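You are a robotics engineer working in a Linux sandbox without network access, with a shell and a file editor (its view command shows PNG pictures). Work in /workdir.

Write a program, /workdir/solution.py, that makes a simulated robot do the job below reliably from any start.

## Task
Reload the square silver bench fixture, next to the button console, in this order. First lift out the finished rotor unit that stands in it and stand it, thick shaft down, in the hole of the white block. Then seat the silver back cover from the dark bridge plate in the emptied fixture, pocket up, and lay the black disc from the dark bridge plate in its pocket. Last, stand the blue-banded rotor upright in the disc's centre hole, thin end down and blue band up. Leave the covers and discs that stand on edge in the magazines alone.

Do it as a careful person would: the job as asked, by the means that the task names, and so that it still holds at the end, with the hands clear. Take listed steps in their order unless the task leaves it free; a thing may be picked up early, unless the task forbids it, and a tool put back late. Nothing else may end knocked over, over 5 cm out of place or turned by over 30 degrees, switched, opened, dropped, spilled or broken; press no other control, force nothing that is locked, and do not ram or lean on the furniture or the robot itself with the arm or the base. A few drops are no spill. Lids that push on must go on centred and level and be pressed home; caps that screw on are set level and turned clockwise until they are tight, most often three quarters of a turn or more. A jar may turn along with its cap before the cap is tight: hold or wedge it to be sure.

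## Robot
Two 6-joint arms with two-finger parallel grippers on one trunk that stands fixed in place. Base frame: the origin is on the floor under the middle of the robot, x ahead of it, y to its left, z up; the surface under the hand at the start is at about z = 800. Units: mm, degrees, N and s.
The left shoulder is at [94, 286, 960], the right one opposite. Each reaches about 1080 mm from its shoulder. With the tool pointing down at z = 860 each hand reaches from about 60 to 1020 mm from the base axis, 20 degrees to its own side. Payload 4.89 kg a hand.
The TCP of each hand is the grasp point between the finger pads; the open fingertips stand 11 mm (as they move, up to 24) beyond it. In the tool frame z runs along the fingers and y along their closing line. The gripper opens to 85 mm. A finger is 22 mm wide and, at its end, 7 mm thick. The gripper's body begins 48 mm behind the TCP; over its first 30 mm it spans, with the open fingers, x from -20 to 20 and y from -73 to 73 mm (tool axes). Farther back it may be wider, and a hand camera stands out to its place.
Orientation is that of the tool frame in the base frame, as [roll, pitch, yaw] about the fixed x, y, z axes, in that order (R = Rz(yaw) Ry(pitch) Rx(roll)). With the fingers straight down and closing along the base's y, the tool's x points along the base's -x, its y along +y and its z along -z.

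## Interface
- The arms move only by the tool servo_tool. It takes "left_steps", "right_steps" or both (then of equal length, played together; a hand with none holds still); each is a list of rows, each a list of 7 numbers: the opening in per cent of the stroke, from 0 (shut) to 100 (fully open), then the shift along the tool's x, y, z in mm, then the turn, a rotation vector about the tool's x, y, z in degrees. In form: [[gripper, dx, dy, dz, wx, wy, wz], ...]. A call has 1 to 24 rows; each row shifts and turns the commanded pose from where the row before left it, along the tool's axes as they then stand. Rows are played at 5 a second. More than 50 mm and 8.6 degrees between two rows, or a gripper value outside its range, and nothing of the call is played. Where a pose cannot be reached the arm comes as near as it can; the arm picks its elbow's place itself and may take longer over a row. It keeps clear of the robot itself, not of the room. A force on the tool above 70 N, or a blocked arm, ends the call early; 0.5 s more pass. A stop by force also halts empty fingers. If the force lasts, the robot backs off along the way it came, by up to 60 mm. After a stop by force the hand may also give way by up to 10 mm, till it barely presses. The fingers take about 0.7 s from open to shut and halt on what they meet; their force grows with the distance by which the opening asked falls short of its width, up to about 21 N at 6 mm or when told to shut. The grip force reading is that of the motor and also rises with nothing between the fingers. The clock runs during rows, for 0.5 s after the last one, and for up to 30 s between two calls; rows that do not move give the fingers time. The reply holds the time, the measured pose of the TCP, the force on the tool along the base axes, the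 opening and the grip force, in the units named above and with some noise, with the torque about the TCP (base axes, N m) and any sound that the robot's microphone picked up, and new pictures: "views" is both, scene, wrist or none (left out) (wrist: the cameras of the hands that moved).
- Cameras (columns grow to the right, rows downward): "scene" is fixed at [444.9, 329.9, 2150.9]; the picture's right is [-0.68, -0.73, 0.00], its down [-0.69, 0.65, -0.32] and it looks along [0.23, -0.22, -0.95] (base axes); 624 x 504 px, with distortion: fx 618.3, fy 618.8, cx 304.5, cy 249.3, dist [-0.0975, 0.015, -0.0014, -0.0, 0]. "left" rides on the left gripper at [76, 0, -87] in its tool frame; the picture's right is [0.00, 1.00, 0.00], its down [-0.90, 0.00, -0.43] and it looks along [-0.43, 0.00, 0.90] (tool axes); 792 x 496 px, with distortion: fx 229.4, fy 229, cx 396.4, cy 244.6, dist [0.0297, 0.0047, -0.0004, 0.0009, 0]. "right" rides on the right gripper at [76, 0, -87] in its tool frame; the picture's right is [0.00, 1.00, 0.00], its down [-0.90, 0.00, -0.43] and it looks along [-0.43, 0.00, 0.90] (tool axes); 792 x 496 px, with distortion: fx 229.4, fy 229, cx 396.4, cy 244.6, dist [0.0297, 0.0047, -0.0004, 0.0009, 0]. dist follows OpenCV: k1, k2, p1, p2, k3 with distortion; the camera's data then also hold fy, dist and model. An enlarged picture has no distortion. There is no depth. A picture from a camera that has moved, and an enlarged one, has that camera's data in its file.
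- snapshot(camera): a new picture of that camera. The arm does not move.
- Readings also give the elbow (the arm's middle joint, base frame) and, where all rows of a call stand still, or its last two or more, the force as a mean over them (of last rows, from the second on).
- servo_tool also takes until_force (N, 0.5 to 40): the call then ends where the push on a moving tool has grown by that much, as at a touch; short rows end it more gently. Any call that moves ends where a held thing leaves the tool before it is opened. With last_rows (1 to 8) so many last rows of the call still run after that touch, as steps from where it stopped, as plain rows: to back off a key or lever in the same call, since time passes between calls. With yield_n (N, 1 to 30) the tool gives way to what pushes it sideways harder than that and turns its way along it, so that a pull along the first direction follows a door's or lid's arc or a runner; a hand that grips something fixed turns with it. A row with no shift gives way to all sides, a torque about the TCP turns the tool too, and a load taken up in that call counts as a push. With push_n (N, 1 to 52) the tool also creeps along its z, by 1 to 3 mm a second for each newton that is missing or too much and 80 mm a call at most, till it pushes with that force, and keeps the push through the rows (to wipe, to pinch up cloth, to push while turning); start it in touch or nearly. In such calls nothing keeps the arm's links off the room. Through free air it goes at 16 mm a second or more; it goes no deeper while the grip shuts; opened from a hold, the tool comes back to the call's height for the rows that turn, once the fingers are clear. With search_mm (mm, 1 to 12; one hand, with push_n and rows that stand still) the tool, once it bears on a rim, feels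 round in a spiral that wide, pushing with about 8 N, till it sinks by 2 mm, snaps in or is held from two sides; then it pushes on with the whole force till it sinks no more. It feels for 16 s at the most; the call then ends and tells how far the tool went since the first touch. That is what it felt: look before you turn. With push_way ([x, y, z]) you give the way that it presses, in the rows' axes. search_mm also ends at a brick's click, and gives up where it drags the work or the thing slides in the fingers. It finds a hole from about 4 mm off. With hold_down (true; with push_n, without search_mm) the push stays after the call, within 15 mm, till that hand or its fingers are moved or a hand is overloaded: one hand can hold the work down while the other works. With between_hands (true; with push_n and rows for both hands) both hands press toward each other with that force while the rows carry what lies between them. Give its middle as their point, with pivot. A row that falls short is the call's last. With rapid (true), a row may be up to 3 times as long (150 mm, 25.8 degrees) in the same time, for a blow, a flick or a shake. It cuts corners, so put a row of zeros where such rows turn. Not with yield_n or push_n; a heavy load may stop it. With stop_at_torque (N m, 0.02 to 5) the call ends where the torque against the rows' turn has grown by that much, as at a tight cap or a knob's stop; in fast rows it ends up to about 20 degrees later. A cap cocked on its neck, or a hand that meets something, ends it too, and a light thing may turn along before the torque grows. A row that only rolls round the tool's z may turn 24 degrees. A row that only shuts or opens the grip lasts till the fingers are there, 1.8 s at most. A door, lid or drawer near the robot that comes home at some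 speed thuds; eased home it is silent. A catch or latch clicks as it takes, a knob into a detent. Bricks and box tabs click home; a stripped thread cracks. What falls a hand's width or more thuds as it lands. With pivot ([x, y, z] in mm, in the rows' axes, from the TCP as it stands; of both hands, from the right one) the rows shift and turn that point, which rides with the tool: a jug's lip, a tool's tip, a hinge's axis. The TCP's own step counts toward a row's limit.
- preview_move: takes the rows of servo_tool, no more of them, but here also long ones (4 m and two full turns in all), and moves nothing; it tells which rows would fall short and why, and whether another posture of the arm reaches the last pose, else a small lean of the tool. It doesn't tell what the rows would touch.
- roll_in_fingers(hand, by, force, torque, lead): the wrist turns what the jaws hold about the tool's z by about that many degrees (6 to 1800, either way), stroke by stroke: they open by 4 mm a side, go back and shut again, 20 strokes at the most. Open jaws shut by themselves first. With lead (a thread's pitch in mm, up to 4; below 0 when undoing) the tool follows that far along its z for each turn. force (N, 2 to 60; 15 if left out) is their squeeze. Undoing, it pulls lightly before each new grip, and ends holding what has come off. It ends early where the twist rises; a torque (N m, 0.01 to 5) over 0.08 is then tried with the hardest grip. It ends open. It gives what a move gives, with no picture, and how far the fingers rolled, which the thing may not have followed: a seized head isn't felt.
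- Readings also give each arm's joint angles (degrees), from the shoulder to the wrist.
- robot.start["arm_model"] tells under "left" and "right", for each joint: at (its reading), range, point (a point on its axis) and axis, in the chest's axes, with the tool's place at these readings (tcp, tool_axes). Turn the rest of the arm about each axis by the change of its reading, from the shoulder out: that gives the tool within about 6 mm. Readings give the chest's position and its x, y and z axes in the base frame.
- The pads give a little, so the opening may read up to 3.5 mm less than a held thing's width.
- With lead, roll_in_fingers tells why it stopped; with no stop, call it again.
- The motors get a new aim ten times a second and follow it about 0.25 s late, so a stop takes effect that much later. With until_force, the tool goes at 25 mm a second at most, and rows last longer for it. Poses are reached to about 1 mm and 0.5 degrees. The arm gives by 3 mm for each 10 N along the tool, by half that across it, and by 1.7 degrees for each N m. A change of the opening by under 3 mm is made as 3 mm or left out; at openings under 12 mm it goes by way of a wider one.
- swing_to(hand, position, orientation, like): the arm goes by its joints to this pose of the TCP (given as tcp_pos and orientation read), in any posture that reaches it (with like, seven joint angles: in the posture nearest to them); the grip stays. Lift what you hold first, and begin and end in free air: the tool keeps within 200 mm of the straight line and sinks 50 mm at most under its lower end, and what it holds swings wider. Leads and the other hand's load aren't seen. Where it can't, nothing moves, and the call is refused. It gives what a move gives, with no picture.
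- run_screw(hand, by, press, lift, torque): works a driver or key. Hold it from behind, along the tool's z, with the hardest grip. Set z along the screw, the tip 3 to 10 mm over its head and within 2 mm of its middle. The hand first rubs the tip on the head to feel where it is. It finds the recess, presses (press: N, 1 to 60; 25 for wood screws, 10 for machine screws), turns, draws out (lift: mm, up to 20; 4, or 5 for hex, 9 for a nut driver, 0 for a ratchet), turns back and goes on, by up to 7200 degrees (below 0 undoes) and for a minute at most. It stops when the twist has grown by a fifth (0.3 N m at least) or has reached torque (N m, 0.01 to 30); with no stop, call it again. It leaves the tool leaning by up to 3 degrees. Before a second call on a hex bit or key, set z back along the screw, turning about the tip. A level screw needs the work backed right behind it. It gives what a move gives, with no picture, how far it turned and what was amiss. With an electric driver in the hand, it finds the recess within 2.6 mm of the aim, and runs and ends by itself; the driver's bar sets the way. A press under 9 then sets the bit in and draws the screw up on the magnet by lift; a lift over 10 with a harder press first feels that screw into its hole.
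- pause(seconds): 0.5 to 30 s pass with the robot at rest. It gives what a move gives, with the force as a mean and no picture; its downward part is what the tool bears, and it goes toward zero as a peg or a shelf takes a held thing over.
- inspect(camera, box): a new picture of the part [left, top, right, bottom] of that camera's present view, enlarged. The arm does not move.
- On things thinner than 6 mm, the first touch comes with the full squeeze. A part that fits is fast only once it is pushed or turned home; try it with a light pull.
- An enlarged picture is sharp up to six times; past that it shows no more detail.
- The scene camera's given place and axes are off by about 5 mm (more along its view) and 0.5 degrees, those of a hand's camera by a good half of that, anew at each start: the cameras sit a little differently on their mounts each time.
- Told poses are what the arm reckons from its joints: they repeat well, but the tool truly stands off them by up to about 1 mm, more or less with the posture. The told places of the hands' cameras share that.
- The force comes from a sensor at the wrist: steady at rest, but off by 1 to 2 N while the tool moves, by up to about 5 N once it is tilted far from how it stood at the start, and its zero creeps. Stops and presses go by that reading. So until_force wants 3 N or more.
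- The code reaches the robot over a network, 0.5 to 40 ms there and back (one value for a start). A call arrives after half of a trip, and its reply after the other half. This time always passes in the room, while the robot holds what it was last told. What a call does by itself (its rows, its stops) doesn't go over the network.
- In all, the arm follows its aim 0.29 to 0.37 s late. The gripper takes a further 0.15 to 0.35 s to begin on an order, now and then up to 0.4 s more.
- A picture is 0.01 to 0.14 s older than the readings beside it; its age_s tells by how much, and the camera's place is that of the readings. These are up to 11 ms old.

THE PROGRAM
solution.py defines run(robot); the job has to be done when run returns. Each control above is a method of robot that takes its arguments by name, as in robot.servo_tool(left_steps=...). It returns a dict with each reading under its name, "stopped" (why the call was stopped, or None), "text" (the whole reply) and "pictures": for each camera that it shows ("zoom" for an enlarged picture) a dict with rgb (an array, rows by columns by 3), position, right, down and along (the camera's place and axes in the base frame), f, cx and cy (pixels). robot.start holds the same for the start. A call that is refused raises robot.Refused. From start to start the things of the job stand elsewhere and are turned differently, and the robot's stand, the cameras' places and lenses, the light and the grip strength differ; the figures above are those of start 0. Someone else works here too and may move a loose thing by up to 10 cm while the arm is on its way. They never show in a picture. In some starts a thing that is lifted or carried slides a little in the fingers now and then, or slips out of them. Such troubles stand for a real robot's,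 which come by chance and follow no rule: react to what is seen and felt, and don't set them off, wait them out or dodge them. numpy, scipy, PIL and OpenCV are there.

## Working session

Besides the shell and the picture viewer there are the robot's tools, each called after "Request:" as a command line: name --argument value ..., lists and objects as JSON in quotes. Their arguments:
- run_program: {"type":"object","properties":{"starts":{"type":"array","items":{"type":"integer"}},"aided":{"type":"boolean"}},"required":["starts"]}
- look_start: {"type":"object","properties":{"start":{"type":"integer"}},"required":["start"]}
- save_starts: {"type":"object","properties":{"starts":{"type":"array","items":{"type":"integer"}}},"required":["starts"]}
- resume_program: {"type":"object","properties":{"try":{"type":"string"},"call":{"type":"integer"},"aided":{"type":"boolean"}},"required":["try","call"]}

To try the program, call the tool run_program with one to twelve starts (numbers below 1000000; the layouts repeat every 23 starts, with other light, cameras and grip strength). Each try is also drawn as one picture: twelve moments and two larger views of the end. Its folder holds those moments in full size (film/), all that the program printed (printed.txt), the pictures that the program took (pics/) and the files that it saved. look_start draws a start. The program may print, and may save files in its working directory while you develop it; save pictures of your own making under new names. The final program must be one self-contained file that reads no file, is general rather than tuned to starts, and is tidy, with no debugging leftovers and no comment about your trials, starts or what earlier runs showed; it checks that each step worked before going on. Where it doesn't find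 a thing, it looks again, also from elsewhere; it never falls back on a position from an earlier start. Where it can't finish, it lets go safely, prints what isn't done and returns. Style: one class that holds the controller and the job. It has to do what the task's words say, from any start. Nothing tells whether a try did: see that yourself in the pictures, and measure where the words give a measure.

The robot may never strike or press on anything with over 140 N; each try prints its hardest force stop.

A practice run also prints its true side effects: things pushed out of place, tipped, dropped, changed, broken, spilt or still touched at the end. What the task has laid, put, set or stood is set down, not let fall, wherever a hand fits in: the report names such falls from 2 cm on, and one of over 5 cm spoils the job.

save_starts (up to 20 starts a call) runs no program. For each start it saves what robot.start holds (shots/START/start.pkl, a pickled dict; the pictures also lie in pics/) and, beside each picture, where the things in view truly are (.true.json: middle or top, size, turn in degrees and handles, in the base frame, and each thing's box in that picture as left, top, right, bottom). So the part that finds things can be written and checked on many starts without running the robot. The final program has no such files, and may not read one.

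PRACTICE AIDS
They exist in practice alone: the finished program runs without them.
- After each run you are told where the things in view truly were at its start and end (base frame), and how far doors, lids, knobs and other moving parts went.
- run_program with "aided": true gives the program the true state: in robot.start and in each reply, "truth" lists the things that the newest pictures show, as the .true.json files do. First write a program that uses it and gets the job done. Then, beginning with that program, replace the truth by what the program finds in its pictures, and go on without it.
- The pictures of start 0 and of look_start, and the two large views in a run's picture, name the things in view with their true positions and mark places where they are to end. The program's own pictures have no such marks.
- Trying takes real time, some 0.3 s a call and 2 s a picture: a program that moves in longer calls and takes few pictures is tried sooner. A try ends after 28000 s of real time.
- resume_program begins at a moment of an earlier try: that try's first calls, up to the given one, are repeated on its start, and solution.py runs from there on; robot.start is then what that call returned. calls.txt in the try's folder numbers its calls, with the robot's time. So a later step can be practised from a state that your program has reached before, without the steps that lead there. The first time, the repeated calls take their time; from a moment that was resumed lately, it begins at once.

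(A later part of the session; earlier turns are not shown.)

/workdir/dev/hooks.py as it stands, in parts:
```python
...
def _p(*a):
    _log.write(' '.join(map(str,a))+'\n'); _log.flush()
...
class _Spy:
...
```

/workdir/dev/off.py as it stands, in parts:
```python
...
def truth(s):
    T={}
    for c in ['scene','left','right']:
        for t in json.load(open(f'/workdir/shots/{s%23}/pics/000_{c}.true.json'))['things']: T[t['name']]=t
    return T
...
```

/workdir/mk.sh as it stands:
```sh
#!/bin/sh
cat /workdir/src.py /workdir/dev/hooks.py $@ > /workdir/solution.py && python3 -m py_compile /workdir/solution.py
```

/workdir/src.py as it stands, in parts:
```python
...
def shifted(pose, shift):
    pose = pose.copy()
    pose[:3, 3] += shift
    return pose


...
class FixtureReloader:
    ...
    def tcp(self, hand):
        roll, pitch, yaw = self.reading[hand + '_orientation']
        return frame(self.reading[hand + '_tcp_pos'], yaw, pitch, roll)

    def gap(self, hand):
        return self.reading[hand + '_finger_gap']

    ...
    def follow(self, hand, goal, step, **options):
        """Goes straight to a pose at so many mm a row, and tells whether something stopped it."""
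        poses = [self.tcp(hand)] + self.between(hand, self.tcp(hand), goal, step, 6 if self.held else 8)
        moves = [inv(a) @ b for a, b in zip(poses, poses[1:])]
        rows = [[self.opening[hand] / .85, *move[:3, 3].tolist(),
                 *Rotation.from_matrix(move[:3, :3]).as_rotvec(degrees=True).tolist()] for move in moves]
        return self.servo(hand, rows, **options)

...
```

Request:
run_program --starts '[23,24,26,29]' --aided true

```text
start 23: the program ran to its end; ended at 323 s after 261 calls; force stops 0; side effects: none; picture: runs/021_start23/film.png
truly, at the start (base frame, mm): pressed rotor unit middle [550.0, 125.0, 884.0], turned -90.0 degrees; unit stand well top [889.0, -185.0, 812.0], turned -36.0 degrees; back cover middle [1004.0, 216.0, 818.0], turned -179.0 degrees; bench fixture nest top [550.0, 125.0, 820.0], turned -90.0 degrees; inertia disc middle [850.0, 306.0, 810.0], turned -64.0 degrees; back cover pocket top [1004.0, 216.0, 819.0], turned 169.0 degrees; blue banded rotor middle [950.0, -70.0, 826.0], turned -90.0 degrees; inertia disc bore top [850.0, 306.0, 791.0], turned -76.0 degrees; back cover of the pressed unit middle [550.0, 125.0, 947.0], turned to 0.0 degrees (shut 0.0, open 360.0); press power switch middle [526.0, -200.0, 844.0], turned to 90.0 degrees (shut 0.0, open 90.0); counter reset button middle [522.0, -150.0, 839.0], slid to -0.0 (shut 0.0, open 4.0); red emergency stop middle [565.0, -255.0, 858.0], slid to 0.0 (shut 0.0, open 8.0); press button middle [522.0, -100.0, 839.0], slid to -0.0 (shut 0.0, open 4.0); back button middle [522.0, -50.0, 839.0], slid to -0.0 (shut 0.0, open 4.0); index button middle [522.0, 0.0, 839.0], slid to -0.0 (shut 0.0, open 4.0); green rack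 middle [545.0, -440.0, 811.0], turned -90.0 degrees
truly, at the end (base frame, mm): pressed rotor unit middle [888.0, -185.0, 892.0], turned -138.0 degrees; unit stand well top [889.0, -185.0, 812.0], turned -36.0 degrees; back cover middle [551.0, 125.0, 832.0], turned -180.0 degrees; bench fixture nest top [550.0, 125.0, 820.0], turned -90.0 degrees; inertia disc middle [550.0, 125.0, 837.0], turned -62.0 degrees; back cover pocket top [551.0, 125.0, 833.0], turned 168.0 degrees; blue banded rotor middle [550.0, 125.0, 898.0], turned -9.0 degrees; inertia disc bore top [550.0, 125.0, 818.0], turned -74.0 degrees; green rack middle [545.0, -440.0, 811.0], turned -90.0 degrees; red emergency stop middle [565.0, -255.0, 858.0], slid to 0.0 (shut 0.0, open 8.0); red reject tray middle [560.0, -660.0, 815.0], turned -90.0 degrees; press power switch middle [526.0, -200.0, 844.0], turned to 90.0 degrees (shut 0.0, open 90.0); grey rag middle [340.0, -711.0, 801.0], its own corners [[238.0, -636.0, 801.0], [239.0, -640.0, 803.0], [440.0, -640.0, 802.0], [439.0, -639.0, 801.0]], 52% lying open; counter reset button middle [522.0, -150.0, 839.0], slid to -0.0 (shut 0.0, open 4.0)
truly, parts that move: back cover of the pressed unit turns from 0 (shut) to 360 (open) degrees: 0 at the start, -0.2 to 4.7 on the way, 4.7 at the end; press power switch turns from 0 (shut) to 90 (open) degrees: 90 at the start, 90 to 90 on the way, 90 at the end; counter reset button slides from 0 (shut) to 4 (open) mm: -0 at the start, -0 to -0 on the way, -0 at the end; red emergency stop slides from 0 (shut) to 8 (open) mm: 0 at the start, 0 to 0 on the way, 0 at the end; press button slides from 0 (shut) to 4 (open) mm: -0 at the start, -0 to -0 on the way, -0 at the end; back button slides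 from 0 (shut) to 4 (open) mm: -0 at the start, -0 to -0 on the way, -0 at the end; index button slides from 0 (shut) to 4 (open) mm: -0 at the start, -0 to -0 on the way, -0 at the end
Done: the unit stands in the block; cover, disc and rotor are in the fixture.

start 24: the program ran to its end; ended at 920 s after 548 calls; force stops 0; side effects: none; picture: runs/021_start24/film.png
truly, at the start (base frame, mm): pressed rotor unit middle [550.0, 25.0, 884.0], turned -90.0 degrees; back cover middle [1033.0, 95.0, 818.0], turned -38.0 degrees; bench fixture nest top [550.0, 25.0, 820.0], turned -90.0 degrees; inertia disc middle [1010.0, 257.0, 810.0], turned 34.0 degrees; back cover pocket top [1033.0, 95.0, 819.0], turned -50.0 degrees; blue banded rotor middle [950.0, -170.0, 826.0], turned -90.0 degrees; inertia disc bore top [1010.0, 257.0, 791.0], turned 22.0 degrees; press button middle [522.0, -200.0, 839.0], slid to -0.0 (shut 0.0, open 4.0); counter reset button middle [522.0, -250.0, 839.0], slid to -0.0 (shut 0.0, open 4.0); back button middle [522.0, -150.0, 839.0], slid to -0.0 (shut 0.0, open 4.0); press power switch middle [526.0, -300.0, 844.0], turned to 90.0 degrees (shut 0.0, open 90.0); index button middle [522.0, -100.0, 839.0], slid to -0.0 (shut 0.0, open 4.0); red emergency stop middle [565.0, -355.0, 858.0], slid to 0.0 (shut 0.0, open 8.0); back cover of the pressed unit middle [550.0, 25.0, 947.0], turned to 0.0 degrees (shut 0.0, open 360.0); green rack middle [545.0, -540.0, 811.0], turned -90.0 degrees
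truly, at the end (base frame, mm): pressed rotor unit middle [700.0, 39.0, 879.0], turned -151.0 degrees; back cover middle [1033.0, 95.0, 818.0], turned -38.0 degrees; bench fixture nest top [550.0, 25.0, 820.0], turned -90.0 degrees; inertia disc middle [1010.0, 257.0, 810.0], turned 34.0 degrees; back cover pocket top [1033.0, 95.0, 819.0], turned -50.0 degrees; blue banded rotor middle [950.0, -170.0, 826.0], turned -90.0 degrees; inertia disc bore top [1010.0, 257.0, 791.0], turned 22.0 degrees; red emergency stop middle [565.0, -355.0, 858.0], slid to 0.0 (shut 0.0, open 8.0); green rack middle [545.0, -540.0, 811.0], turned -90.0 degrees; press power switch middle [526.0, -300.0, 844.0], turned to 90.0 degrees (shut 0.0, open 90.0); counter reset button middle [522.0, -250.0, 839.0], slid to -0.0 (shut 0.0, open 4.0); press button middle [522.0, -200.0, 839.0], slid to -0.0 (shut 0.0, open 4.0); back button middle [522.0, -150.0, 839.0], slid to -0.0 (shut 0.0, open 4.0); rotor middle [553.0, 810.0, 884.0], turned -16.0 degrees; red reject tray middle [560.0, -760.0, 815.0], turned -90.0 degrees; rotor middle [628.0, 810.0, 884.0], turned 95.0 degrees
truly, parts that move: press button slides from 0 (shut) to 4 (open) mm: -0 at the start, -0 to -0 on the way, -0 at the end; counter reset button slides from 0 (shut) to 4 (open) mm: -0 at the start, -0 to -0 on the way, -0 at the end; back button slides from 0 (shut) to 4 (open) mm: -0 at the start, -0 to -0 on the way, -0 at the end; press power switch turns from 0 (shut) to 90 (open) degrees: 90 at the start, 90 to 90 on the way, 90 at the end; index button slides from 0 (shut) to 4 (open) mm: -0 at the start, -0 to -0 on the way, -0 at the end; red emergency stop slides from 0 (shut) to 8 (open) mm: 0 at the start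, 0 to 0 on the way, 0 at the end; back cover of the pressed unit turns from 0 (shut) to 360 (open) degrees: 0 at the start, -24.9 to 0 on the way, -16.8 at the end
unit: the grip missed; trying again
unit: it has been moved; trying again
unit: it slipped out of the fingers; trying again
unit: there is no clear way; trying again
unit: it has been moved; trying again
unit: it has been moved; trying again
unit: it has been moved; trying again
unit: it has been moved; trying again
unit: it has been moved; trying again
unit: it has been moved; trying again
unit: no hand can get at it; trying again
unit: it has been moved; trying again
Not done (the unit would not go in): unit into block, cover into fixture, disc into cover, rotor into disc

start 26: the program ran to its end; ended at 564 s after 257 calls; force stops 0; side effects: none; picture: runs/021_start26/film.png
truly, at the start (base frame, mm): pressed rotor unit middle [550.0, 125.0, 884.0], turned -90.0 degrees; back cover middle [1000.0, 70.0, 818.0], turned -78.0 degrees; bench fixture nest top [550.0, 125.0, 820.0], turned -90.0 degrees; inertia disc middle [900.0, 230.0, 810.0], turned -90.0 degrees; back cover pocket top [1000.0, 70.0, 819.0], turned -90.0 degrees; blue banded rotor middle [950.0, -70.0, 826.0], turned -90.0 degrees; inertia disc bore top [900.0, 230.0, 791.0], turned -102.0 degrees; back cover of the pressed unit middle [550.0, 125.0, 947.0], turned to 0.0 degrees (shut 0.0, open 360.0); red emergency stop middle [565.0, -255.0, 858.0], slid to 0.0 (shut 0.0, open 8.0); press power switch middle [526.0, -200.0, 844.0], turned to 90.0 degrees (shut 0.0, open 90.0); counter reset button middle [522.0, -150.0, 839.0], slid to -0.0 (shut 0.0, open 4.0); press button middle [522.0, -100.0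, 839.0], slid to -0.0 (shut 0.0, open 4.0); back button middle [522.0, -50.0, 839.0], slid to -0.0 (shut 0.0, open 4.0); index button middle [522.0, 0.0, 839.0], slid to -0.0 (shut 0.0, open 4.0); white unit stand middle [920.0, -220.0, 840.0], turned -90.0 degrees; green rack middle [545.0, -440.0, 811.0], turned -90.0 degrees
truly, at the end (base frame, mm): pressed rotor unit middle [704.0, 158.0, 879.0], turned -83.0 degrees; back cover middle [1000.0, 70.0, 818.0], turned -78.0 degrees; bench fixture nest top [550.0, 125.0, 820.0], turned -90.0 degrees; inertia disc middle [900.0, 230.0, 810.0], turned -90.0 degrees; back cover pocket top [1000.0, 70.0, 819.0], turned -90.0 degrees; blue banded rotor middle [950.0, -70.0, 826.0], turned -90.0 degrees; inertia disc bore top [900.0, 230.0, 791.0], turned -102.0 degrees; green rack middle [545.0, -440.0, 811.0], turned -90.0 degrees; red emergency stop middle [565.0, -255.0, 858.0], slid to 0.0 (shut 0.0, open 8.0); red reject tray middle [560.0, -660.0, 815.0], turned -90.0 degrees; press power switch middle [526.0, -200.0, 844.0], turned to 90.0 degrees (shut 0.0, open 90.0); grey rag middle [340.0, -711.0, 801.0], its own corners [[238.0, -636.0, 801.0], [239.0, -640.0, 803.0], [440.0, -640.0, 802.0], [439.0, -639.0, 801.0]], 52% lying open; counter reset button middle [522.0, -150.0, 839.0], slid to -0.0 (shut 0.0, open 4.0)
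truly, parts that move: back cover of the pressed unit turns from 0 (shut) to 360 (open) degrees: 0 at the start, -4.4 to 0 on the way, -3.7 at the end; red emergency stop slides from 0 (shut) to 8 (open) mm: 0 at the start, 0 to 0 on the way, 0 at the end; press power switch turns from 0 (shut) to 90 (open) degrees: 90 at the start, 90 to 90 on the way, 90 at the end; counter reset button slides from 0 (shut) to 4 (open) mm: -0 at the start, -0 to -0 on the way, -0 at the end; press button slides from 0 (shut) to 4 (open) mm: -0 at the start, -0 to -0 on the way, -0 at the end; back button slides from 0 (shut) to 4 (open) mm: -0 at the start, -0 to -0 on the way, -0 at the end; index button slides from 0 (shut) to 4 (open) mm: -0 at the start, -0 to -0 on the way, -0 at the end; turntable turns from 0 (shut) to 360 (open) degrees: -0 at the start, -0 to -0 on the way, -0 at the end
unit: it slipped out of the fingers; trying again
Not done (the unit is nowhere to be seen): unit into block, cover into fixture, disc into cover, rotor into disc

start 29: the program ran to its end; ended at 453 s after 370 calls; force stops 0; side effects: none; picture: runs/021_start29/film.png
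truly, at the start (base frame, mm): pressed rotor unit middle [550.0, 25.0, 884.0], turned -90.0 degrees; unit stand well top [1057.0, -288.0, 812.0], turned 2.0 degrees; back cover middle [946.0, 52.0, 818.0], turned -93.0 degrees; bench fixture nest top [550.0, 25.0, 820.0], turned -90.0 degrees; inertia disc middle [965.0, 269.0, 810.0], turned -171.0 degrees; back cover pocket top [946.0, 52.0, 819.0], turned -105.0 degrees; blue banded rotor middle [950.0, -170.0, 826.0], turned -90.0 degrees; inertia disc bore top [965.0, 269.0, 791.0], turned 177.0 degrees; back cover of the pressed unit middle [550.0, 25.0, 947.0], turned to 0.0 degrees (shut 0.0, open 360.0); back button middle [522.0, -150.0, 839.0], slid to -0.0 (shut 0.0, open 4.0); press button middle [522.0, -200.0, 839.0], slid to -0.0 (shut 0.0, open 4.0); index button middle [522.0, -100.0, 839.0], slid to -0.0 (shut 0.0, open 4.0); counter reset button middle [522.0, -250.0, 839.0], slid to -0.0 (shut 0.0, open 4.0); press power switch middle [526.0, -300.0, 844.0], turned to 90.0 degrees (shut 0.0, open 90.0); red emergency stop middle [565.0, -355.0, 858.0], slid to 0.0 (shut 0.0, open 8.0)
truly, at the end (base frame, mm): pressed rotor unit middle [1057.0, -287.0, 892.0], turned -97.0 degrees; unit stand well top [1057.0, -288.0, 812.0], turned 2.0 degrees; back cover middle [550.0, 25.0, 832.0], turned -90.0 degrees; bench fixture nest top [550.0, 25.0, 820.0], turned -90.0 degrees; inertia disc middle [550.0, 24.0, 837.0], turned -179.0 degrees; back cover pocket top [550.0, 25.0, 833.0], turned -102.0 degrees; blue banded rotor middle [550.0, 24.0, 898.0], turned -9.0 degrees; inertia disc bore top [550.0, 24.0, 818.0], turned 169.0 degrees; red emergency stop middle [565.0, -355.0, 858.0], slid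 to 0.0 (shut 0.0, open 8.0); green rack middle [545.0, -540.0, 811.0], turned -90.0 degrees; press power switch middle [526.0, -300.0, 844.0], turned to 90.0 degrees (shut 0.0, open 90.0); counter reset button middle [522.0, -250.0, 839.0], slid to -0.0 (shut 0.0, open 4.0); press button middle [522.0, -200.0, 839.0], slid to -0.0 (shut 0.0, open 4.0); back button middle [522.0, -150.0, 839.0], slid to -0.0 (shut 0.0, open 4.0); rotor middle [552.0, 810.0, 884.0], turned -16.0 degrees; red reject tray middle [560.0, -760.0, 815.0], turned -90.0 degrees
truly, parts that move: back cover of the pressed unit turns from 0 (shut) to 360 (open) degrees: 0 at the start, -0.4 to 0 on the way, -0.4 at the end; back button slides from 0 (shut) to 4 (open) mm: -0 at the start, -0 to -0 on the way, -0 at the end; press button slides from 0 (shut) to 4 (open) mm: -0 at the start, -0 to -0 on the way, -0 at the end; index button slides from 0 (shut) to 4 (open) mm: -0 at the start, -0 to -0 on the way, -0 at the end; counter reset button slides from 0 (shut) to 4 (open) mm: -0 at the start, -0 to -0 on the way, -0 at the end; press power switch turns from 0 (shut) to 90 (open) degrees: 90 at the start, 90 to 90 on the way, 90 at the end; red emergency stop slides from 0 (shut) to 8 (open) mm: 0 at the start, 0 to 0 on the way, 0 at the end; turntable turns from 0 (shut) to 360 (open) degrees: -0 at the start, -0 to -0 on the way, -0 at the end
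disc: it has been moved; trying again
disc: it slipped out of the fingers; trying again
disc: it slipped out of the fingers; trying again
Done: the unit stands in the block; cover, disc and rotor are in the fixture.
```

```bash
cd /workdir; grep -v "search" runs/021_start26/log.txt | cut -c1-150 | sed -n 3,50p
```

```text
  [003] t9 s:wide unit 0.49 at [535.9 132.4 803. ] err [-14.    7.4  -1. ] tilt 0.0/0 (0.3s)
  [004] t16 l:wide fixture 0.52 at [550.  125.1 799.6] err [ 0.   0.1 -0.4] tilt 0.0/None (0.4s)
  [005] t21 s:wide block 0.75 at [ 924.5 -219.4  803.3]  (0.2s)
  [006] t21 s:wide rotor 0.45 at [873.8 -68.3 822.9] err [ 3.8  2.2 -3. ] tilt 89.9/90 (0.3s)
  [007] t21 s:wide cover 0.59 at [1004.    74.3  802.9] err [ 4.1  4.3 -3.1] tilt 0.1/0 (0.3s)
  [008] t21 s:wide disc 0.63 at [902.1 235.8 803. ] err [ 2.1  5.8 -2.7] tilt 0.0/0 (0.1s)
  [009] t37 r:wide block 0.71 at [ 919.8 -220.1  806. ]  (0.3s)
  [010] t47 l:wide unit 0.51 at [548.3 125.9 802.6] err [ 0.3 -0.6 -1.5] tilt 1.8/0 (0.6s)
MOVE unit t47
PICK unit right [18.  65.1 -0.1] grip at [-2.9  2.9 84.9]
  [011] t58 r:exact unit 0.40 at [550.5 125.2 803.6] err [ 0.3  0.1 -0.4] tilt 0.2/0 (0.3s)
  [012] t70 r:held spindle 0.37 at [548.  124.4 803.4] err [-1.4 -0.5 -0.6] tilt 0.5/0 (0.4s)
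RELEASE unit off seat [-370.1  345.7   37.2] slant 0.2 tool [18.3 64.8  0.3] F [-3.2, 0.5, 0.2]
PRINT unit: it slipped out of the fingers; trying again
  [013] t85 s:wide block 0.81 at [ 924.1 -218.7  806.2] err [4.  1.3 0.2] tilt 0.3/None (0.3s)
  [014] t85 s:wide rotor 0.46 at [873.7 -68.3 823. ] err [ 3.7  2.2 -2.9] tilt 89.9/90 (0.3s)
  [015] t85 s:wide cover 0.59 at [1004.    74.3  802.9] err [ 4.   4.3 -3.1] tilt 0.2/0 (0.3s)
  [016] t85 s:wide disc 0.64 at [902.1 235.8 803. ] err [ 2.1  5.8 -2.7] tilt 0.1/0 (0.1s)
  [017] t91 l:wide unit 0.25 at [576.5 156.1 873.3] err [-125.7   -2.2   74.3] tilt 1.3/168 (0.8s)
  [018] t91 l:wide unit 0.20 at [546.4 159.5 851.5] err [-129.3   -2.8   47.2] tilt 21.0/168 (1.5s)
  [019] t98 s:wide unit 0.30 at [715.2 138.6 802.5] err [ 11.2 -19.4   3.5] tilt 0.0/168 (0.4s)
  [020] t98 s:wide unit 0.28 at [563.  -22.8 802.6] err [-141.  -180.7    3.6] tilt 0.0/168 (0.5s)
  [021] t98 s:wide unit 0.25 at [579.4  97.3 802.6] err [-124.6  -60.8    3.6] tilt 0.0/168 (0.5s)
  [022] t98 s:wide unit 0.20 at [570.1 -96.3 856.6] err [-132.3 -176.4   -4.4] tilt 77.0/168 (1.0s)
  [023] t98 s:wide unit 0.27 at [581.5 -96.5 856.6] err [-121.2 -176.6   -4.4] tilt 77.0/168 (1.0s)
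  [024] t113 l:wide unit 0.26 at [718.4 162.1 824.1] err [12.1  3.5 25. ] tilt 1.7/168 (0.6s)
  [025] t113 l:wide unit 0.22 at [714.3 169.2 803.6] err [-1.9  0.5  3. ] tilt 11.7/168 (1.1s)
  [026] t124 l:wide unit 0.15 at [537.1 -43.3 802.3] err [-167.7 -202.6    3.3] tilt 1.1/168 (0.6s)
  [027] t124 l:wide unit 0.15 at [522.3 -24.4 835.1] err [-168.4 -213.5   28.6] tilt 24.9/168 (1.3s)
  [028] t130 s:wide unit 0.26 at [716.3 132.4 802.7] err [ 12.3 -25.5   3.7] tilt 0.0/168 (0.4s)
  [029] t130 s:wide unit 0.30 at [715.2 138.4 802.7] err [ 11.2 -19.6   3.7] tilt 0.0/168 (0.4s)
  [030] t130 s:wide unit 0.32 at [571.1 -19.4 802.5] err [-132.9 -177.4    3.5] tilt 0.0/168 (0.4s)
  [031] t130 s:wide unit 0.29 at [582.7  91.3 802.5] err [-121.2  -66.7    3.5] tilt 0.0/168 (0.4s)
  [032] t130 s:wide unit 0.26 at [580.7  97.2 802.6] err [-123.3  -60.8    3.6] tilt 0.0/168 (0.4s)
  [033] t145 r:wide unit 0.25 at [593.5   9.3 819.4] err [-109.5 -148.4   20.4] tilt 0.7/168 (0.6s)
  [034] t145 r:wide unit 0.26 at [583.3  -0.9 819. ] err [-110.7 -149.6   18.8] tilt 9.9/168 (1.1s)
  [035] t151 r:wide unit 0.25 at [704.2 165.6 799. ] err [-0.1  7.8  0. ] tilt 0.3/168 (0.6s)
  [036] t151 r:wide unit 0.27 at [707.3 150.8 801.2] err [-0.8  3.   1.4] tilt 7.9/168 (1.2s)
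  [037] t162 l:wide unit 0.16 at [410.4  43.2 862.6] err [-216.5 -127.7    0.6] tilt 77.7/168 (1.3s)
  [038] t162 l:wide unit 0.10 at [417.2  48.5 825.8] err [-225.2 -109.5   -2.1] tilt 50.3/168 (4.3s)
  [039] t162 l:wide unit 0.27 at [488.7  68.7 795. ] err [-213.6  -88.6   -4. ] tilt 1.3/168 (0.5s)
  [040] t162 l:wide unit 0.24 at [502.5  13.2 804. ] err [-213.2 -111.    -3.4] tilt 26.6/168 (1.1s)
  [041] t162 l:wide unit 0.13 at [558.2 181.1 824.7] err [-155.9  -54.4  -37.5] tilt 77.9/168 (1.6s)
  [042] t162 l:wide unit 0.16 at [549.3 169.8 801.8] err [-163.9  -61.5  -46.3] tilt 67.3/168 (4.5s)
  [043] t162 l:wide unit 0.18 at [496.6 217.1 852.7] err [-207.7  -17.5   -3.1] tilt 73.1/168 (1.2s)
  [044] t162 l:wide unit 0.18 at [477.5 213.7 842.9] err [-218.6  -18.2   -6.6] tilt 68.3/168 (3.9s)
  [045] t162 l:wide unit 0.15 at [481.   18.3 813.5] err [-222.8 -141.1   14.5] tilt 1.0/168 (0.6s)
  [046] t162 l:wide unit 0.31 at [506.3   7.8 805.6] err [-211.  -113.6   -3.5] tilt 29.1/168 (1.2s)
```

View /workdir/runs/021_start26/film.png

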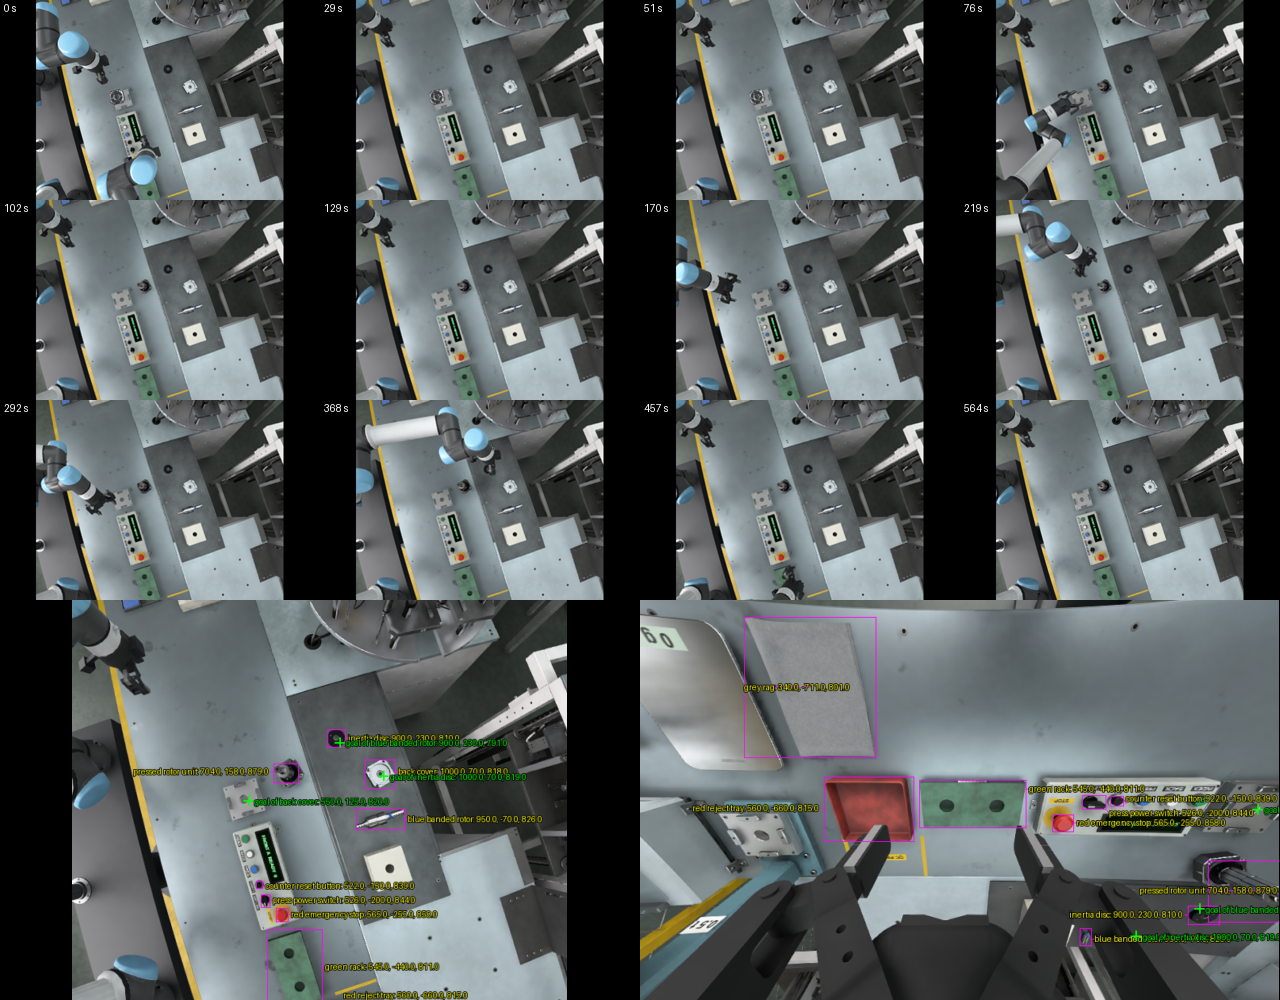

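```bash
cd /workdir; grep -v "search" runs/021_start24/log.txt | cut -c1-150 | sed -n 8,62p; grep REAL runs/021*/log.txt
```

```text
  [008] t23 s:wide rotor 0.11 at [ 516.1 -309.4  865.9] err [-424.6  -60.    40. ] tilt 90.0/90 (0.4s)
  [009] t23 s:wide rotor 0.15 at [589.9 -48.6 866. ] err [-361.2   41.4   40. ] tilt 90.0/90 (0.4s)
  [010] t23 s:wide rotor 0.15 at [531.  -81.  865.9] err [-428.8    9.6   39.9] tilt 90.0/90 (0.4s)
  [011] t23 s:wide cover 0.61 at [1036.8   91.8  801.3] err [ 3.8 -3.2 -4.7] tilt 0.1/0 (0.3s)
  [012] t23 s:wide disc 0.72 at [1014.1  254.5  801.4] err [ 4.1 -2.5 -4.3] tilt 0.0/0 (0.2s)
  [013] t40 r:wide block 0.91 at [1036.8 -329.   807.9]  (0.4s)
  [014] t48 r:wide unit 0.46 at [549.4  24.  804.8] err [-1.1 -1.2  0.8] tilt 0.4/0 (0.7s)
MOVE unit t48
PICK unit right [30.9 65.  -0.1] grip at [-2.3  3.4 84.9]
  [015] t52 r:exact unit 0.42 at [549.5  24.5 804.8] err [-0.6 -0.5  0.8] tilt 0.1/0 (0.3s)
  [016] t64 r:held spindle 0.30 at [550.2  24.9 804.8] err [-0.1 -0.1  0.8] tilt 0.2/0 (0.5s)
RELEASE unit off seat [-487.5  353.8   -9.1] slant 0.1 tool [30.2 65.4  0.1] F [1.0, -0.9, 0.8]
PRINT unit: the grip missed; trying again
  [017] t74 s:wide block 0.89 at [1039.3 -334.   807.9] err [ 2.3 -4.9  1.9] tilt 0.4/None (0.3s)
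  [018] t74 s:wide rotor 0.38 at [ 872.5 -175.2  821.9] err [ 2.5 -5.3 -4.1] tilt 90.0/90 (0.3s)
  [019] t74 s:wide cover 0.61 at [1036.8   91.8  801.2] err [ 3.8 -3.2 -4.8] tilt 0.1/0 (0.3s)
  [020] t74 s:wide disc 0.72 at [1014.1  254.5  801.4] err [ 4.1 -2.5 -4.3] tilt 0.0/0 (0.1s)
  [021] t80 l:wide unit 0.54 at [549.8  23.3 801.7] err [ 0.3 -2.6 -2.3] tilt 0.7/0 (0.5s)
  [022] t91 r:wide block 0.90 at [1036.8 -328.9  807.8] err [-0.3  0.1  1.8] tilt 0.2/None (0.3s)
MOVE unit t91
PICK unit right [19.6 65.   0.4] grip at [-2.9  2.8 84.9]
  [023] t100 r:exact unit 0.31 at [549.2  25.  804.4] err [-0.7 -0.1  0.4] tilt 0.1/0 (0.3s)
PRINT unit: it has been moved; trying again
  [024] t106 s:wide block 0.88 at [1039.3 -333.9  807.8] err [ 2.3 -4.9  1.8] tilt 0.4/None (0.3s)
  [025] t106 s:wide rotor 0.39 at [ 872.6 -175.2  821.9] err [ 2.6 -5.3 -4.1] tilt 90.0/90 (0.3s)
  [026] t106 s:wide cover 0.61 at [1036.8   91.8  801.2] err [ 3.8 -3.2 -4.8] tilt 0.1/0 (0.3s)
  [027] t106 s:wide disc 0.72 at [1014.1  254.5  801.4] err [ 4.1 -2.5 -4.3] tilt 0.0/0 (0.1s)
  [028] t112 l:wide unit 0.53 at [551.5  23.3 801.7] err [ 1.7 -2.1 -2.3] tilt 0.3/0 (0.6s)
  [029] t124 r:wide block 0.88 at [1036.5 -328.6  808.2] err [-0.5  0.4  2.2] tilt 0.2/None (0.3s)
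MOVE unit t124
PICK unit right [26.  65.   0.1] grip at [-2.1  3.5 84.9]
  [030] t133 r:exact unit 0.41 at [549.3  24.8 804.6] err [-0.8 -0.2  0.6] tilt 0.1/0 (0.3s)
  [031] t142 r:held spindle 0.37 at [549.3  24.6 804.7] err [-1.2 -0.6  0.7] tilt 0.4/0 (0.5s)
RELEASE unit off seat [-487.3  353.2   51.1] slant 0.1 tool [27.4 64.9  0.3] F [0.9, 0.1, 0.5]
PRINT unit: it slipped out of the fingers; trying again
  [032] t159 s:wide block 0.84 at [1039.2 -333.6  808.2] err [ 2.2 -4.6  2.2] tilt 0.3/None (0.2s)
  [033] t159 s:wide rotor 0.39 at [ 872.6 -175.2  821.9] err [ 2.6 -5.3 -4.1] tilt 90.0/90 (0.3s)
  [034] t159 s:wide cover 0.61 at [1036.8   91.8  801.2] err [ 3.8 -3.2 -4.8] tilt 0.1/0 (0.3s)
  [035] t159 s:wide disc 0.72 at [1014.1  254.5  801.4] err [ 4.1 -2.5 -4.3] tilt 0.0/0 (0.2s)
  [036] t165 l:wide unit 0.16 at [582.2  21.4 892.7] err [-119.9  -41.9   93.6] tilt 3.0/168 (1.1s)
  [037] t165 l:wide unit 0.20 at [615.4   8.5 898.5] err [-117.3  -51.5   91.5] tilt 25.8/168 (2.9s)
  [038] t173 s:wide unit 0.34 at [699.1  66.4 800.5] err [1.1 3.4 1.5] tilt 0.1/168 (0.4s)
  [039] t173 s:wide unit 0.34 at [699.1  66.4 800.5] err [1.1 3.4 1.5] tilt 0.1/168 (0.4s)
  [040] t173 s:wide unit 0.34 at [829.9 340.9 801.3] err [132.  277.9   2.3] tilt 0.0/168 (0.3s)
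  [041] t173 s:wide unit 0.34 at [829.8 340.9 801.4] err [131.8 277.9   2.4] tilt 0.0/168 (0.3s)
  [042] t173 s:wide unit 0.32 at [1007.3  107.   801.3] err [309.2  44.    2.3] tilt 0.1/168 (0.4s)
  [043] t185 l:wide unit 0.19 at [847.8 357.  806.1] err [147.7 292.8   7.1] tilt 1.8/168 (0.6s)
  [044] t185 l:wide unit 0.17 at [824.9 362.5 826.7] err [144.1 294.2  25.7] tilt 13.0/168 (1.0s)
  [045] t194 l:wide unit 0.29 at [844.6 345.3 828.7] err [149.  280.   29.6] tilt 2.3/168 (0.6s)
  [046] t194 l:wide unit 0.25 at [869.1 343.  818.3] err [155.7 285.9  17.6] tilt 11.8/168 (1.0s)
  [047] t199 s:wide unit 0.30 at [698.6  67.6 801.1] err [0.6 4.6 2.1] tilt 0.0/168 (0.4s)
  [048] t199 s:wide unit 0.28 at [1007.2  107.9  801.4] err [309.2  45.    2.4] tilt 0.1/168 (0.4s)
  [049] t199 s:wide unit 0.33 at [1007.9  108.   801.4] err [309.9  45.    2.4] tilt 0.0/168 (0.4s)
  [050] t199 s:wide unit 0.30 at [698.6  67.6 801.1] err [0.6 4.6 2.1] tilt 0.0/168 (0.4s)
  [051] t199 s:wide unit 0.07 at [ 630.  -211.7  849.7] err [-145.9 -274.4  -11.1] tilt 76.9/168 (0.8s)
runs/021_start23/log.txt:REAL 619 s
runs/021_start24/log.txt:REAL 3466 s
runs/021_start26/log.txt:REAL 2200 s
runs/021_start29/log.txt:REAL 953 s
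```

```bash
cd /workdir; grep -H "PRINT" runs/01[0-2]*/log.txt runs/021_start29/log.txt | cut -c1-120; ls runs/021_start26/ runs/021_start26/film | head -30; grep -n " 7[0-9]\.[0-9] s\| 6[0-9]\.[0-9] s" runs/021_start26/calls.txt | head -20
```

```text
runs/010_start5/log.txt:PRINT disc: the grip missed; trying again
runs/010_start5/log.txt:PRINT rotor: it does not go in; trying again
runs/010_start5/log.txt:PRINT Not done (the disc is nowhere to be seen): rotor into disc
runs/011_start0/log.txt:PRINT cover: no hand can take it; trying again
runs/011_start0/log.txt:PRINT cover: it slipped out of the fingers; trying again
runs/011_start0/log.txt:PRINT rotor: it slipped out of the fingers; trying again
runs/011_start0/log.txt:PRINT rotor: it slipped out of the fingers; trying again
runs/011_start0/log.txt:PRINT rotor: no hand can take it; trying again
runs/011_start0/log.txt:PRINT rotor: no hand can take it; trying again
runs/011_start0/log.txt:PRINT rotor: no hand can take it; trying again
runs/011_start0/log.txt:PRINT rotor: no hand can take it; trying again
runs/011_start0/log.txt:PRINT rotor: no hand can take it; trying again
runs/011_start0/log.txt:PRINT rotor: no hand can take it; trying again
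runs/011_start0/log.txt:PRINT rotor: no hand can take it; trying again
runs/011_start0/log.txt:PRINT rotor: no hand can take it; trying again
runs/011_start0/log.txt:PRINT rotor: no hand can take it; trying again
runs/011_start0/log.txt:PRINT rotor: no hand can take it; trying again
runs/011_start0/log.txt:PRINT Not done (the rotor would not go in): rotor into disc
runs/011_start5/log.txt:PRINT Done: the unit stands in the block; cover, disc and rotor are in the fixture.
runs/011_start7/log.txt:PRINT cover: it has been moved; trying again
runs/011_start7/log.txt:PRINT Done: the unit stands in the block; cover, disc and rotor are in the fixture.
runs/012_start0/log.txt:PRINT unit: it has been moved; trying again
runs/012_start0/log.txt:PRINT rotor: the arm cannot set it down as it is held; trying again
runs/012_start0/log.txt:PRINT rotor: the arm cannot set it down as it is held; trying again
runs/012_start0/log.txt:PRINT rotor: the arm cannot set it down as it is held; trying again
runs/012_start0/log.txt:PRINT rotor: the arm cannot set it down as it is held; trying again
runs/012_start0/log.txt:PRINT rotor: it slipped out of the fingers; trying again
runs/012_start0/log.txt:PRINT Done: the unit stands in the block; cover, disc and rotor are in the fixture.
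runs/012_start1/log.txt:PRINT unit: it cannot be made out in the hand; trying again
runs/012_start1/log.txt:PRINT unit: it slipped out of the fingers; trying again
runs/012_start1/log.txt:PRINT unit: the arm cannot set it down as it is held; trying again
runs/012_start1/log.txt:PRINT unit: the arm cannot set it down as it is held; trying again
runs/012_start1/log.txt:PRINT unit: it slipped out of the fingers; trying again
runs/012_start1/log.txt:PRINT unit: the arm cannot set it down as it is held; trying again
runs/012_start1/log.txt:PRINT unit: the arm cannot set it down as it is held; trying again
runs/012_start1/log.txt:PRINT unit: the arm cannot set it down as it is held; trying again
runs/012_start1/log.txt:PRINT unit: the arm cannot set it down as it is held; trying again
runs/012_start1/log.txt:PRINT unit: the arm cannot set it down as it is held; trying again
runs/012_start1/log.txt:PRINT unit: the arm cannot set it down as it is held; trying again
runs/012_start1/log.txt:PRINT unit: the arm cannot set it down as it is held; trying again
runs/012_start1/log.txt:PRINT Not done (the unit would not go in): unit into block, cover into fixture, disc into cover,
runs/012_start1/log.txt:PRINT While clearing the hands: the arm cannot set it down as it is held
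runs/012_start2/log.txt:PRINT rotor: it has been moved; trying again
runs/012_start2/log.txt:PRINT rotor: the arm cannot set it down as it is held; trying again
runs/012_start2/log.txt:PRINT Done: the unit stands in the block; cover, disc and rotor are in the fixture.
runs/012_start4/log.txt:PRINT Done: the unit stands in the block; cover, disc and rotor are in the fixture.
runs/021_start29/log.txt:PRINT disc: it has been moved; trying again
runs/021_start29/log.txt:PRINT disc: it slipped out of the fingers; trying again
runs/021_start29/log.txt:PRINT disc: it slipped out of the fingers; trying again
runs/021_start29/log.txt:PRINT Done: the unit stands in the block; cover, disc and rotor are in the fixture.
runs/021_start26/:
calls.txt
film
film.png
log.txt
m001.jpg
m001.pkl
m002.jpg
m002.pkl
m003.jpg
m003.pkl
m004.jpg
m004.pkl
m005.jpg
m005.pkl
m006.jpg
m006.pkl
m007.jpg
m007.pkl
m008.jpg
m008.pkl
m009.jpg
m009.pkl
m010.jpg
m010.pkl
m011.jpg
m011.pkl
m012.jpg
m012.pkl
m013.jpg
49:49 64.2 s servo_tool
50:50 65.1 s servo_tool
51:51 66.0 s servo_tool
52:52 68.3 s servo_tool
53:53 69.5 s servo_tool
54:54 69.5 s inspect
55:55 71.9 s servo_tool
56:56 74.5 s pause
57:57 76.2 s servo_tool
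58:58 77.3 s servo_tool
```

```bash
cd /workdir; cat > dev/exp4.py <<'E'

class Exp(Dev):
    def run(s):
        h='right'; s.opening[h]=0; s.robot.snapshot(camera='right')
        _p('start',s.tcp(h)[:3,3],s.gap(h),s.reading[h+'_finger_force'])
        for i in range(4):
            s.follow(h,shifted(s.tcp(h),(0,0,75 if i%2==0 else -70)),8); _p(s.reading['text'][:300] if s.reading['stopped'] else '')
            r=s.robot.snapshot(camera='right'); t=s.robot.truth['pressed rotor unit']
            _p(i,s.reading['t'],s.tcp(h)[:3,3],s.gap(h),s.reading[h+'_finger_force'],s.reading[h+'_wrist_force'],t['centre'],t['tilt'])
            if s.gap(h)<20: break
def run(robot):
    try: Exp(_Spy(robot)).run()
    except Exception:
        _p(_tb.format_exc()); raise
E
./mk.sh dev/exp4.py
```

```text
(no output)
```

Request:
resume_program --try "021_start26" --call 53 --aided true

```text
start 26: the program ran to its end; ended at 72 s after 6 calls; force stops 0; side effects: none; picture: runs/022_start26/film.png
truly, at the start (base frame, mm): pressed rotor unit middle [550.0, 125.0, 884.0], turned -90.0 degrees; back cover middle [1000.0, 70.0, 818.0], turned -78.0 degrees; bench fixture nest top [550.0, 125.0, 820.0], turned -90.0 degrees; inertia disc middle [900.0, 230.0, 810.0], turned -90.0 degrees; back cover pocket top [1000.0, 70.0, 819.0], turned -90.0 degrees; blue banded rotor middle [950.0, -70.0, 826.0], turned -90.0 degrees; inertia disc bore top [900.0, 230.0, 791.0], turned -102.0 degrees; back cover of the pressed unit middle [550.0, 125.0, 947.0], turned to 0.0 degrees (shut 0.0, open 360.0); red emergency stop middle [565.0, -255.0, 858.0], slid to 0.0 (shut 0.0, open 8.0); press power switch middle [526.0, -200.0, 844.0], turned to 90.0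 degrees (shut 0.0, open 90.0); counter reset button middle [522.0, -150.0, 839.0], slid to -0.0 (shut 0.0, open 4.0); press button middle [522.0, -100.0, 839.0], slid to -0.0 (shut 0.0, open 4.0); back button middle [522.0, -50.0, 839.0], slid to -0.0 (shut 0.0, open 4.0); index button middle [522.0, 0.0, 839.0], slid to -0.0 (shut 0.0, open 4.0); white unit stand middle [920.0, -220.0, 840.0], turned -90.0 degrees; green rack middle [545.0, -440.0, 811.0], turned -90.0 degrees
truly, at the end (base frame, mm): pressed rotor unit middle [644.0, 208.0, 831.0], turned 98.0 degrees; unit stand well top [920.0, -220.0, 812.0], turned -90.0 degrees; back cover middle [1000.0, 70.0, 818.0], turned -78.0 degrees; bench fixture nest top [550.0, 125.0, 820.0], turned -90.0 degrees; inertia disc middle [900.0, 230.0, 810.0], turned -90.0 degrees; back cover pocket top [1000.0, 70.0, 819.0], turned -90.0 degrees; blue banded rotor middle [950.0, -70.0, 826.0], turned -90.0 degrees; inertia disc bore top [900.0, 230.0, 791.0], turned -102.0 degrees; index button middle [522.0, 0.0, 839.0], slid to -0.0 (shut 0.0, open 4.0); back cover of the pressed unit middle [703.0, 195.0, 848.0], turned to 83.5 degrees (shut 0.0, open 360.0); back button middle [522.0, -50.0, 839.0], slid to -0.0 (shut 0.0, open 4.0); press button middle [522.0, -100.0, 839.0], slid to -0.0 (shut 0.0, open 4.0); counter reset button middle [522.0, -150.0, 839.0], slid to -0.0 (shut 0.0, open 4.0); press power switch middle [526.0, -200.0, 844.0], turned to 90.0 degrees (shut 0.0, open 90.0); red emergency stop middle [565.0, -255.0, 858.0], slid to 0.0 (shut 0.0, open 8.0)
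truly, parts that move: back cover of the pressed unit turns from 0 (shut) to 360 (open) degrees: 0 at the start, 0 to 83.5 on the way, 83.5 at the end; red emergency stop slides from 0 (shut) to 8 (open) mm: 0 at the start, 0 to 0 on the way, 0 at the end; press power switch turns from 0 (shut) to 90 (open) degrees: 90 at the start, 90 to 90 on the way, 90 at the end; counter reset button slides from 0 (shut) to 4 (open) mm: -0 at the start, -0 to -0 on the way, -0 at the end; press button slides from 0 (shut) to 4 (open) mm: -0 at the start, -0 to -0 on the way, -0 at the end; back button slides from 0 (shut) to 4 (open) mm: -0 at the start, -0 to -0 on the way, -0 at the end; index button slides from 0 (shut) to 4 (open) mm: -0 at the start, -0 to -0 on the way, -0 at the end
```

```bash
cd /workdir; cat runs/022_start26/log.txt
```

```text
start [547.2 124.1 887.9] 39.7 21.0
  stop t72 stopped in row 8 (right hand): the held thing left the tool; the commanded pose is now the measured one [547.0, 124.1, 943.9] [-2.7, 0.4, 0.2] 0.0
t: 71.7
left_tcp_pos: [429.9, 470.1, 1089.8]
left_orientation: [-179.8, -0.1, 179.8]
left_wrist_force: [-0.3, 0.7, -0.1]
left_torque: [-0.1, -0.04, -0.01]
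left_finger_gap: 85.3
left_finger_force: 0.0
left_joint angles: [-28.8, -19.5, 0.0, 113.7, 94.0, 89.9, -29.0]
left_elbow: [-61.1, 345.0, 1360.9]

0 71.7 [547.  124.1 943.9] 0.0 12.8 [-2.7, 0.4, 0.2] [644.0, 208.0, 831.0] 74
```

```bash
cd /workdir; cat > dev/exp4.py <<'E'

class Exp(Dev):
    def run(s):
        h='right'; s.opening[h]=0
        for i in range(24):
            s.follow(h,shifted(s.tcp(h),(0,0,6)),8)
            r=s.robot.snapshot(camera='right'); t=s.robot.truth['pressed rotor unit']
            _p(i,s.reading['t'],s.tcp(h)[:3,3],s.gap(h),s.reading[h+'_finger_force'],s.reading[h+'_wrist_force'],t['centre'],t['tilt'])
            if s.gap(h)<20: break
def run(robot):
    try: Exp(_Spy(robot)).run()
    except Exception:
        _p(_tb.format_exc()); raise
E
./mk.sh dev/exp4.py
```

```text
(no output)
```

Request:
resume_program --try "021_start26" --call 53 --aided true

```text
start 26: the program ran to its end; ended at 95 s after 51 calls; force stops 0; side effects: pressed unit is still touched; picture: runs/023_start26/film.png
truly, at the start (base frame, mm): pressed rotor unit middle [550.0, 125.0, 884.0], turned -90.0 degrees; back cover middle [1000.0, 70.0, 818.0], turned -78.0 degrees; bench fixture nest top [550.0, 125.0, 820.0], turned -90.0 degrees; inertia disc middle [900.0, 230.0, 810.0], turned -90.0 degrees; back cover pocket top [1000.0, 70.0, 819.0], turned -90.0 degrees; blue banded rotor middle [950.0, -70.0, 826.0], turned -90.0 degrees; inertia disc bore top [900.0, 230.0, 791.0], turned -102.0 degrees; back cover of the pressed unit middle [550.0, 125.0, 947.0], turned to 0.0 degrees (shut 0.0, open 360.0); red emergency stop middle [565.0, -255.0, 858.0], slid to 0.0 (shut 0.0, open 8.0); press power switch middle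 [526.0, -200.0, 844.0], turned to 90.0 degrees (shut 0.0, open 90.0); counter reset button middle [522.0, -150.0, 839.0], slid to -0.0 (shut 0.0, open 4.0); press button middle [522.0, -100.0, 839.0], slid to -0.0 (shut 0.0, open 4.0); back button middle [522.0, -50.0, 839.0], slid to -0.0 (shut 0.0, open 4.0); index button middle [522.0, 0.0, 839.0], slid to -0.0 (shut 0.0, open 4.0); white unit stand middle [920.0, -220.0, 840.0], turned -90.0 degrees; green rack middle [545.0, -440.0, 811.0], turned -90.0 degrees
truly, at the end (base frame, mm): pressed rotor unit middle [552.0, 126.0, 1003.0], turned -80.0 degrees; unit stand well top [920.0, -220.0, 812.0], turned -90.0 degrees; back cover middle [1000.0, 70.0, 818.0], turned -78.0 degrees; bench fixture nest top [550.0, 125.0, 820.0], turned -90.0 degrees; inertia disc middle [900.0, 230.0, 810.0], turned -90.0 degrees; back cover pocket top [1000.0, 70.0, 819.0], turned -90.0 degrees; blue banded rotor middle [950.0, -70.0, 826.0], turned -90.0 degrees; inertia disc bore top [900.0, 230.0, 791.0], turned -102.0 degrees; back cover of the pressed unit middle [563.0, 130.0, 1065.0], turned to -8.2 degrees (shut 0.0, open 360.0); index button middle [522.0, 0.0, 839.0], slid to -0.0 (shut 0.0, open 4.0); back button middle [522.0, -50.0, 839.0], slid to -0.0 (shut 0.0, open 4.0); press button middle [522.0, -100.0, 839.0], slid to -0.0 (shut 0.0, open 4.0); counter reset button middle [522.0, -150.0, 839.0], slid to -0.0 (shut 0.0, open 4.0); press power switch middle [526.0, -200.0, 844.0], turned to 90.0 degrees (shut 0.0, open 90.0); red emergency stop middle [565.0, -255.0, 858.0], slid to 0.0 (shut 0.0, open 8.0)
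truly, parts that move: back cover of the pressed unit turns from 0 (shut) to 360 (open) degrees: 0 at the start, -8.2 to 0 on the way, -8.2 at the end; red emergency stop slides from 0 (shut) to 8 (open) mm: 0 at the start, 0 to 0 on the way, 0 at the end; press power switch turns from 0 (shut) to 90 (open) degrees: 90 at the start, 90 to 90 on the way, 90 at the end; counter reset button slides from 0 (shut) to 4 (open) mm: -0 at the start, -0 to -0 on the way, -0 at the end; press button slides from 0 (shut) to 4 (open) mm: -0 at the start, -0 to -0 on the way, -0 at the end; back button slides from 0 (shut) to 4 (open) mm: -0 at the start, -0 to -0 on the way, -0 at the end; index button slides from 0 (shut) to 4 (open) mm: -0 at the start, -0 to -0 on the way, -0 at the end
```

```bash
cd /workdir; cat runs/023_start26/log.txt
```

```text
0 70.6 [547.9 124.2 890.8] 39.7 21.8 [-3.0, 0.7, -11.6] [551.0, 125.0, 887.0] 0
1 71.6 [547.1 124.4 899.4] 39.7 21.8 [-3.1, 0.4, -12.2] [550.0, 125.0, 896.0] 0
2 72.6 [547.  124.5 905.6] 39.7 21.6 [-3.0, 0.7, -11.6] [550.0, 125.0, 902.0] 0
3 73.6 [547.3 124.6 911.5] 39.7 21.6 [-2.9, 0.6, -11.7] [550.0, 125.0, 908.0] 0
4 75.3 [547.6 125.  920.8] 40.9 22.0 [-1.6, 1.6, 3.6] [553.0, 125.0, 899.0] 11
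5 76.3 [547.2 124.2 921.8] 40.0 21.6 [-1.9, 0.4, -7.7] [552.0, 125.0, 899.0] 11
6 77.3 [548.1 124.6 927.2] 39.7 21.8 [-3.0, 0.8, -12.1] [553.0, 126.0, 904.0] 11
7 78.3 [547.3 123.8 935.4] 39.7 22.1 [-3.2, 0.4, -12.1] [552.0, 125.0, 912.0] 11
8 79.4 [546.5 123.9 941.3] 39.7 21.6 [-3.1, 0.4, -11.4] [552.0, 125.0, 918.0] 10
9 80.4 [546.7 123.9 946.8] 39.7 21.9 [-3.0, 0.4, -11.9] [552.0, 125.0, 924.0] 10
10 81.4 [547.4 124.1 954. ] 39.7 22.0 [-3.1, 0.8, -11.9] [553.0, 126.0, 931.0] 10
11 82.4 [546.7 124.4 958.8] 39.7 21.9 [-3.3, 0.9, -11.6] [552.0, 126.0, 936.0] 10
12 83.4 [546.7 124.7 965.3] 39.7 22.0 [-3.0, 0.2, -11.8] [551.0, 126.0, 939.0] 11
13 84.4 [547.1 124.2 971.6] 39.7 22.3 [-3.2, 0.7, -11.6] [552.0, 126.0, 945.0] 11
14 85.5 [546.9 124.1 977.4] 39.7 21.9 [-2.9, 0.7, -11.4] [552.0, 126.0, 951.0] 11
15 86.5 [546.8 124.6 983.4] 39.7 20.9 [-2.9, 0.5, -11.6] [551.0, 126.0, 956.0] 11
16 87.5 [547.2 124.  989.3] 39.7 22.0 [-3.2, 0.9, -11.5] [552.0, 125.0, 963.0] 11
17 88.5 [546.8 124.7 994.7] 39.7 21.9 [-2.9, 0.6, -11.8] [551.0, 126.0, 968.0] 11
18 89.5 [ 547.4  124.2 1001. ] 39.7 21.8 [-2.6, 0.9, -11.6] [552.0, 126.0, 974.0] 11
19 90.5 [ 547.5  124.3 1006.6] 39.7 21.8 [-2.9, 0.6, -11.5] [552.0, 126.0, 980.0] 11
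20 91.7 [ 547.1  124.3 1012.7] 39.7 21.5 [-3.3, 0.7, -11.6] [551.0, 126.0, 986.0] 11
21 92.7 [ 547.2  124.2 1018.6] 39.7 22.3 [-2.9, 1.1, -11.5] [552.0, 126.0, 992.0] 11
22 93.7 [ 547.4  124.3 1024.6] 39.7 22.2 [-3.1, 0.7, -11.9] [552.0, 125.0, 998.0] 11
23 94.7 [ 547.3  124.5 1030.2] 39.7 21.7 [-3.2, 0.7, -11.7] [552.0, 126.0, 1003.0] 11
```

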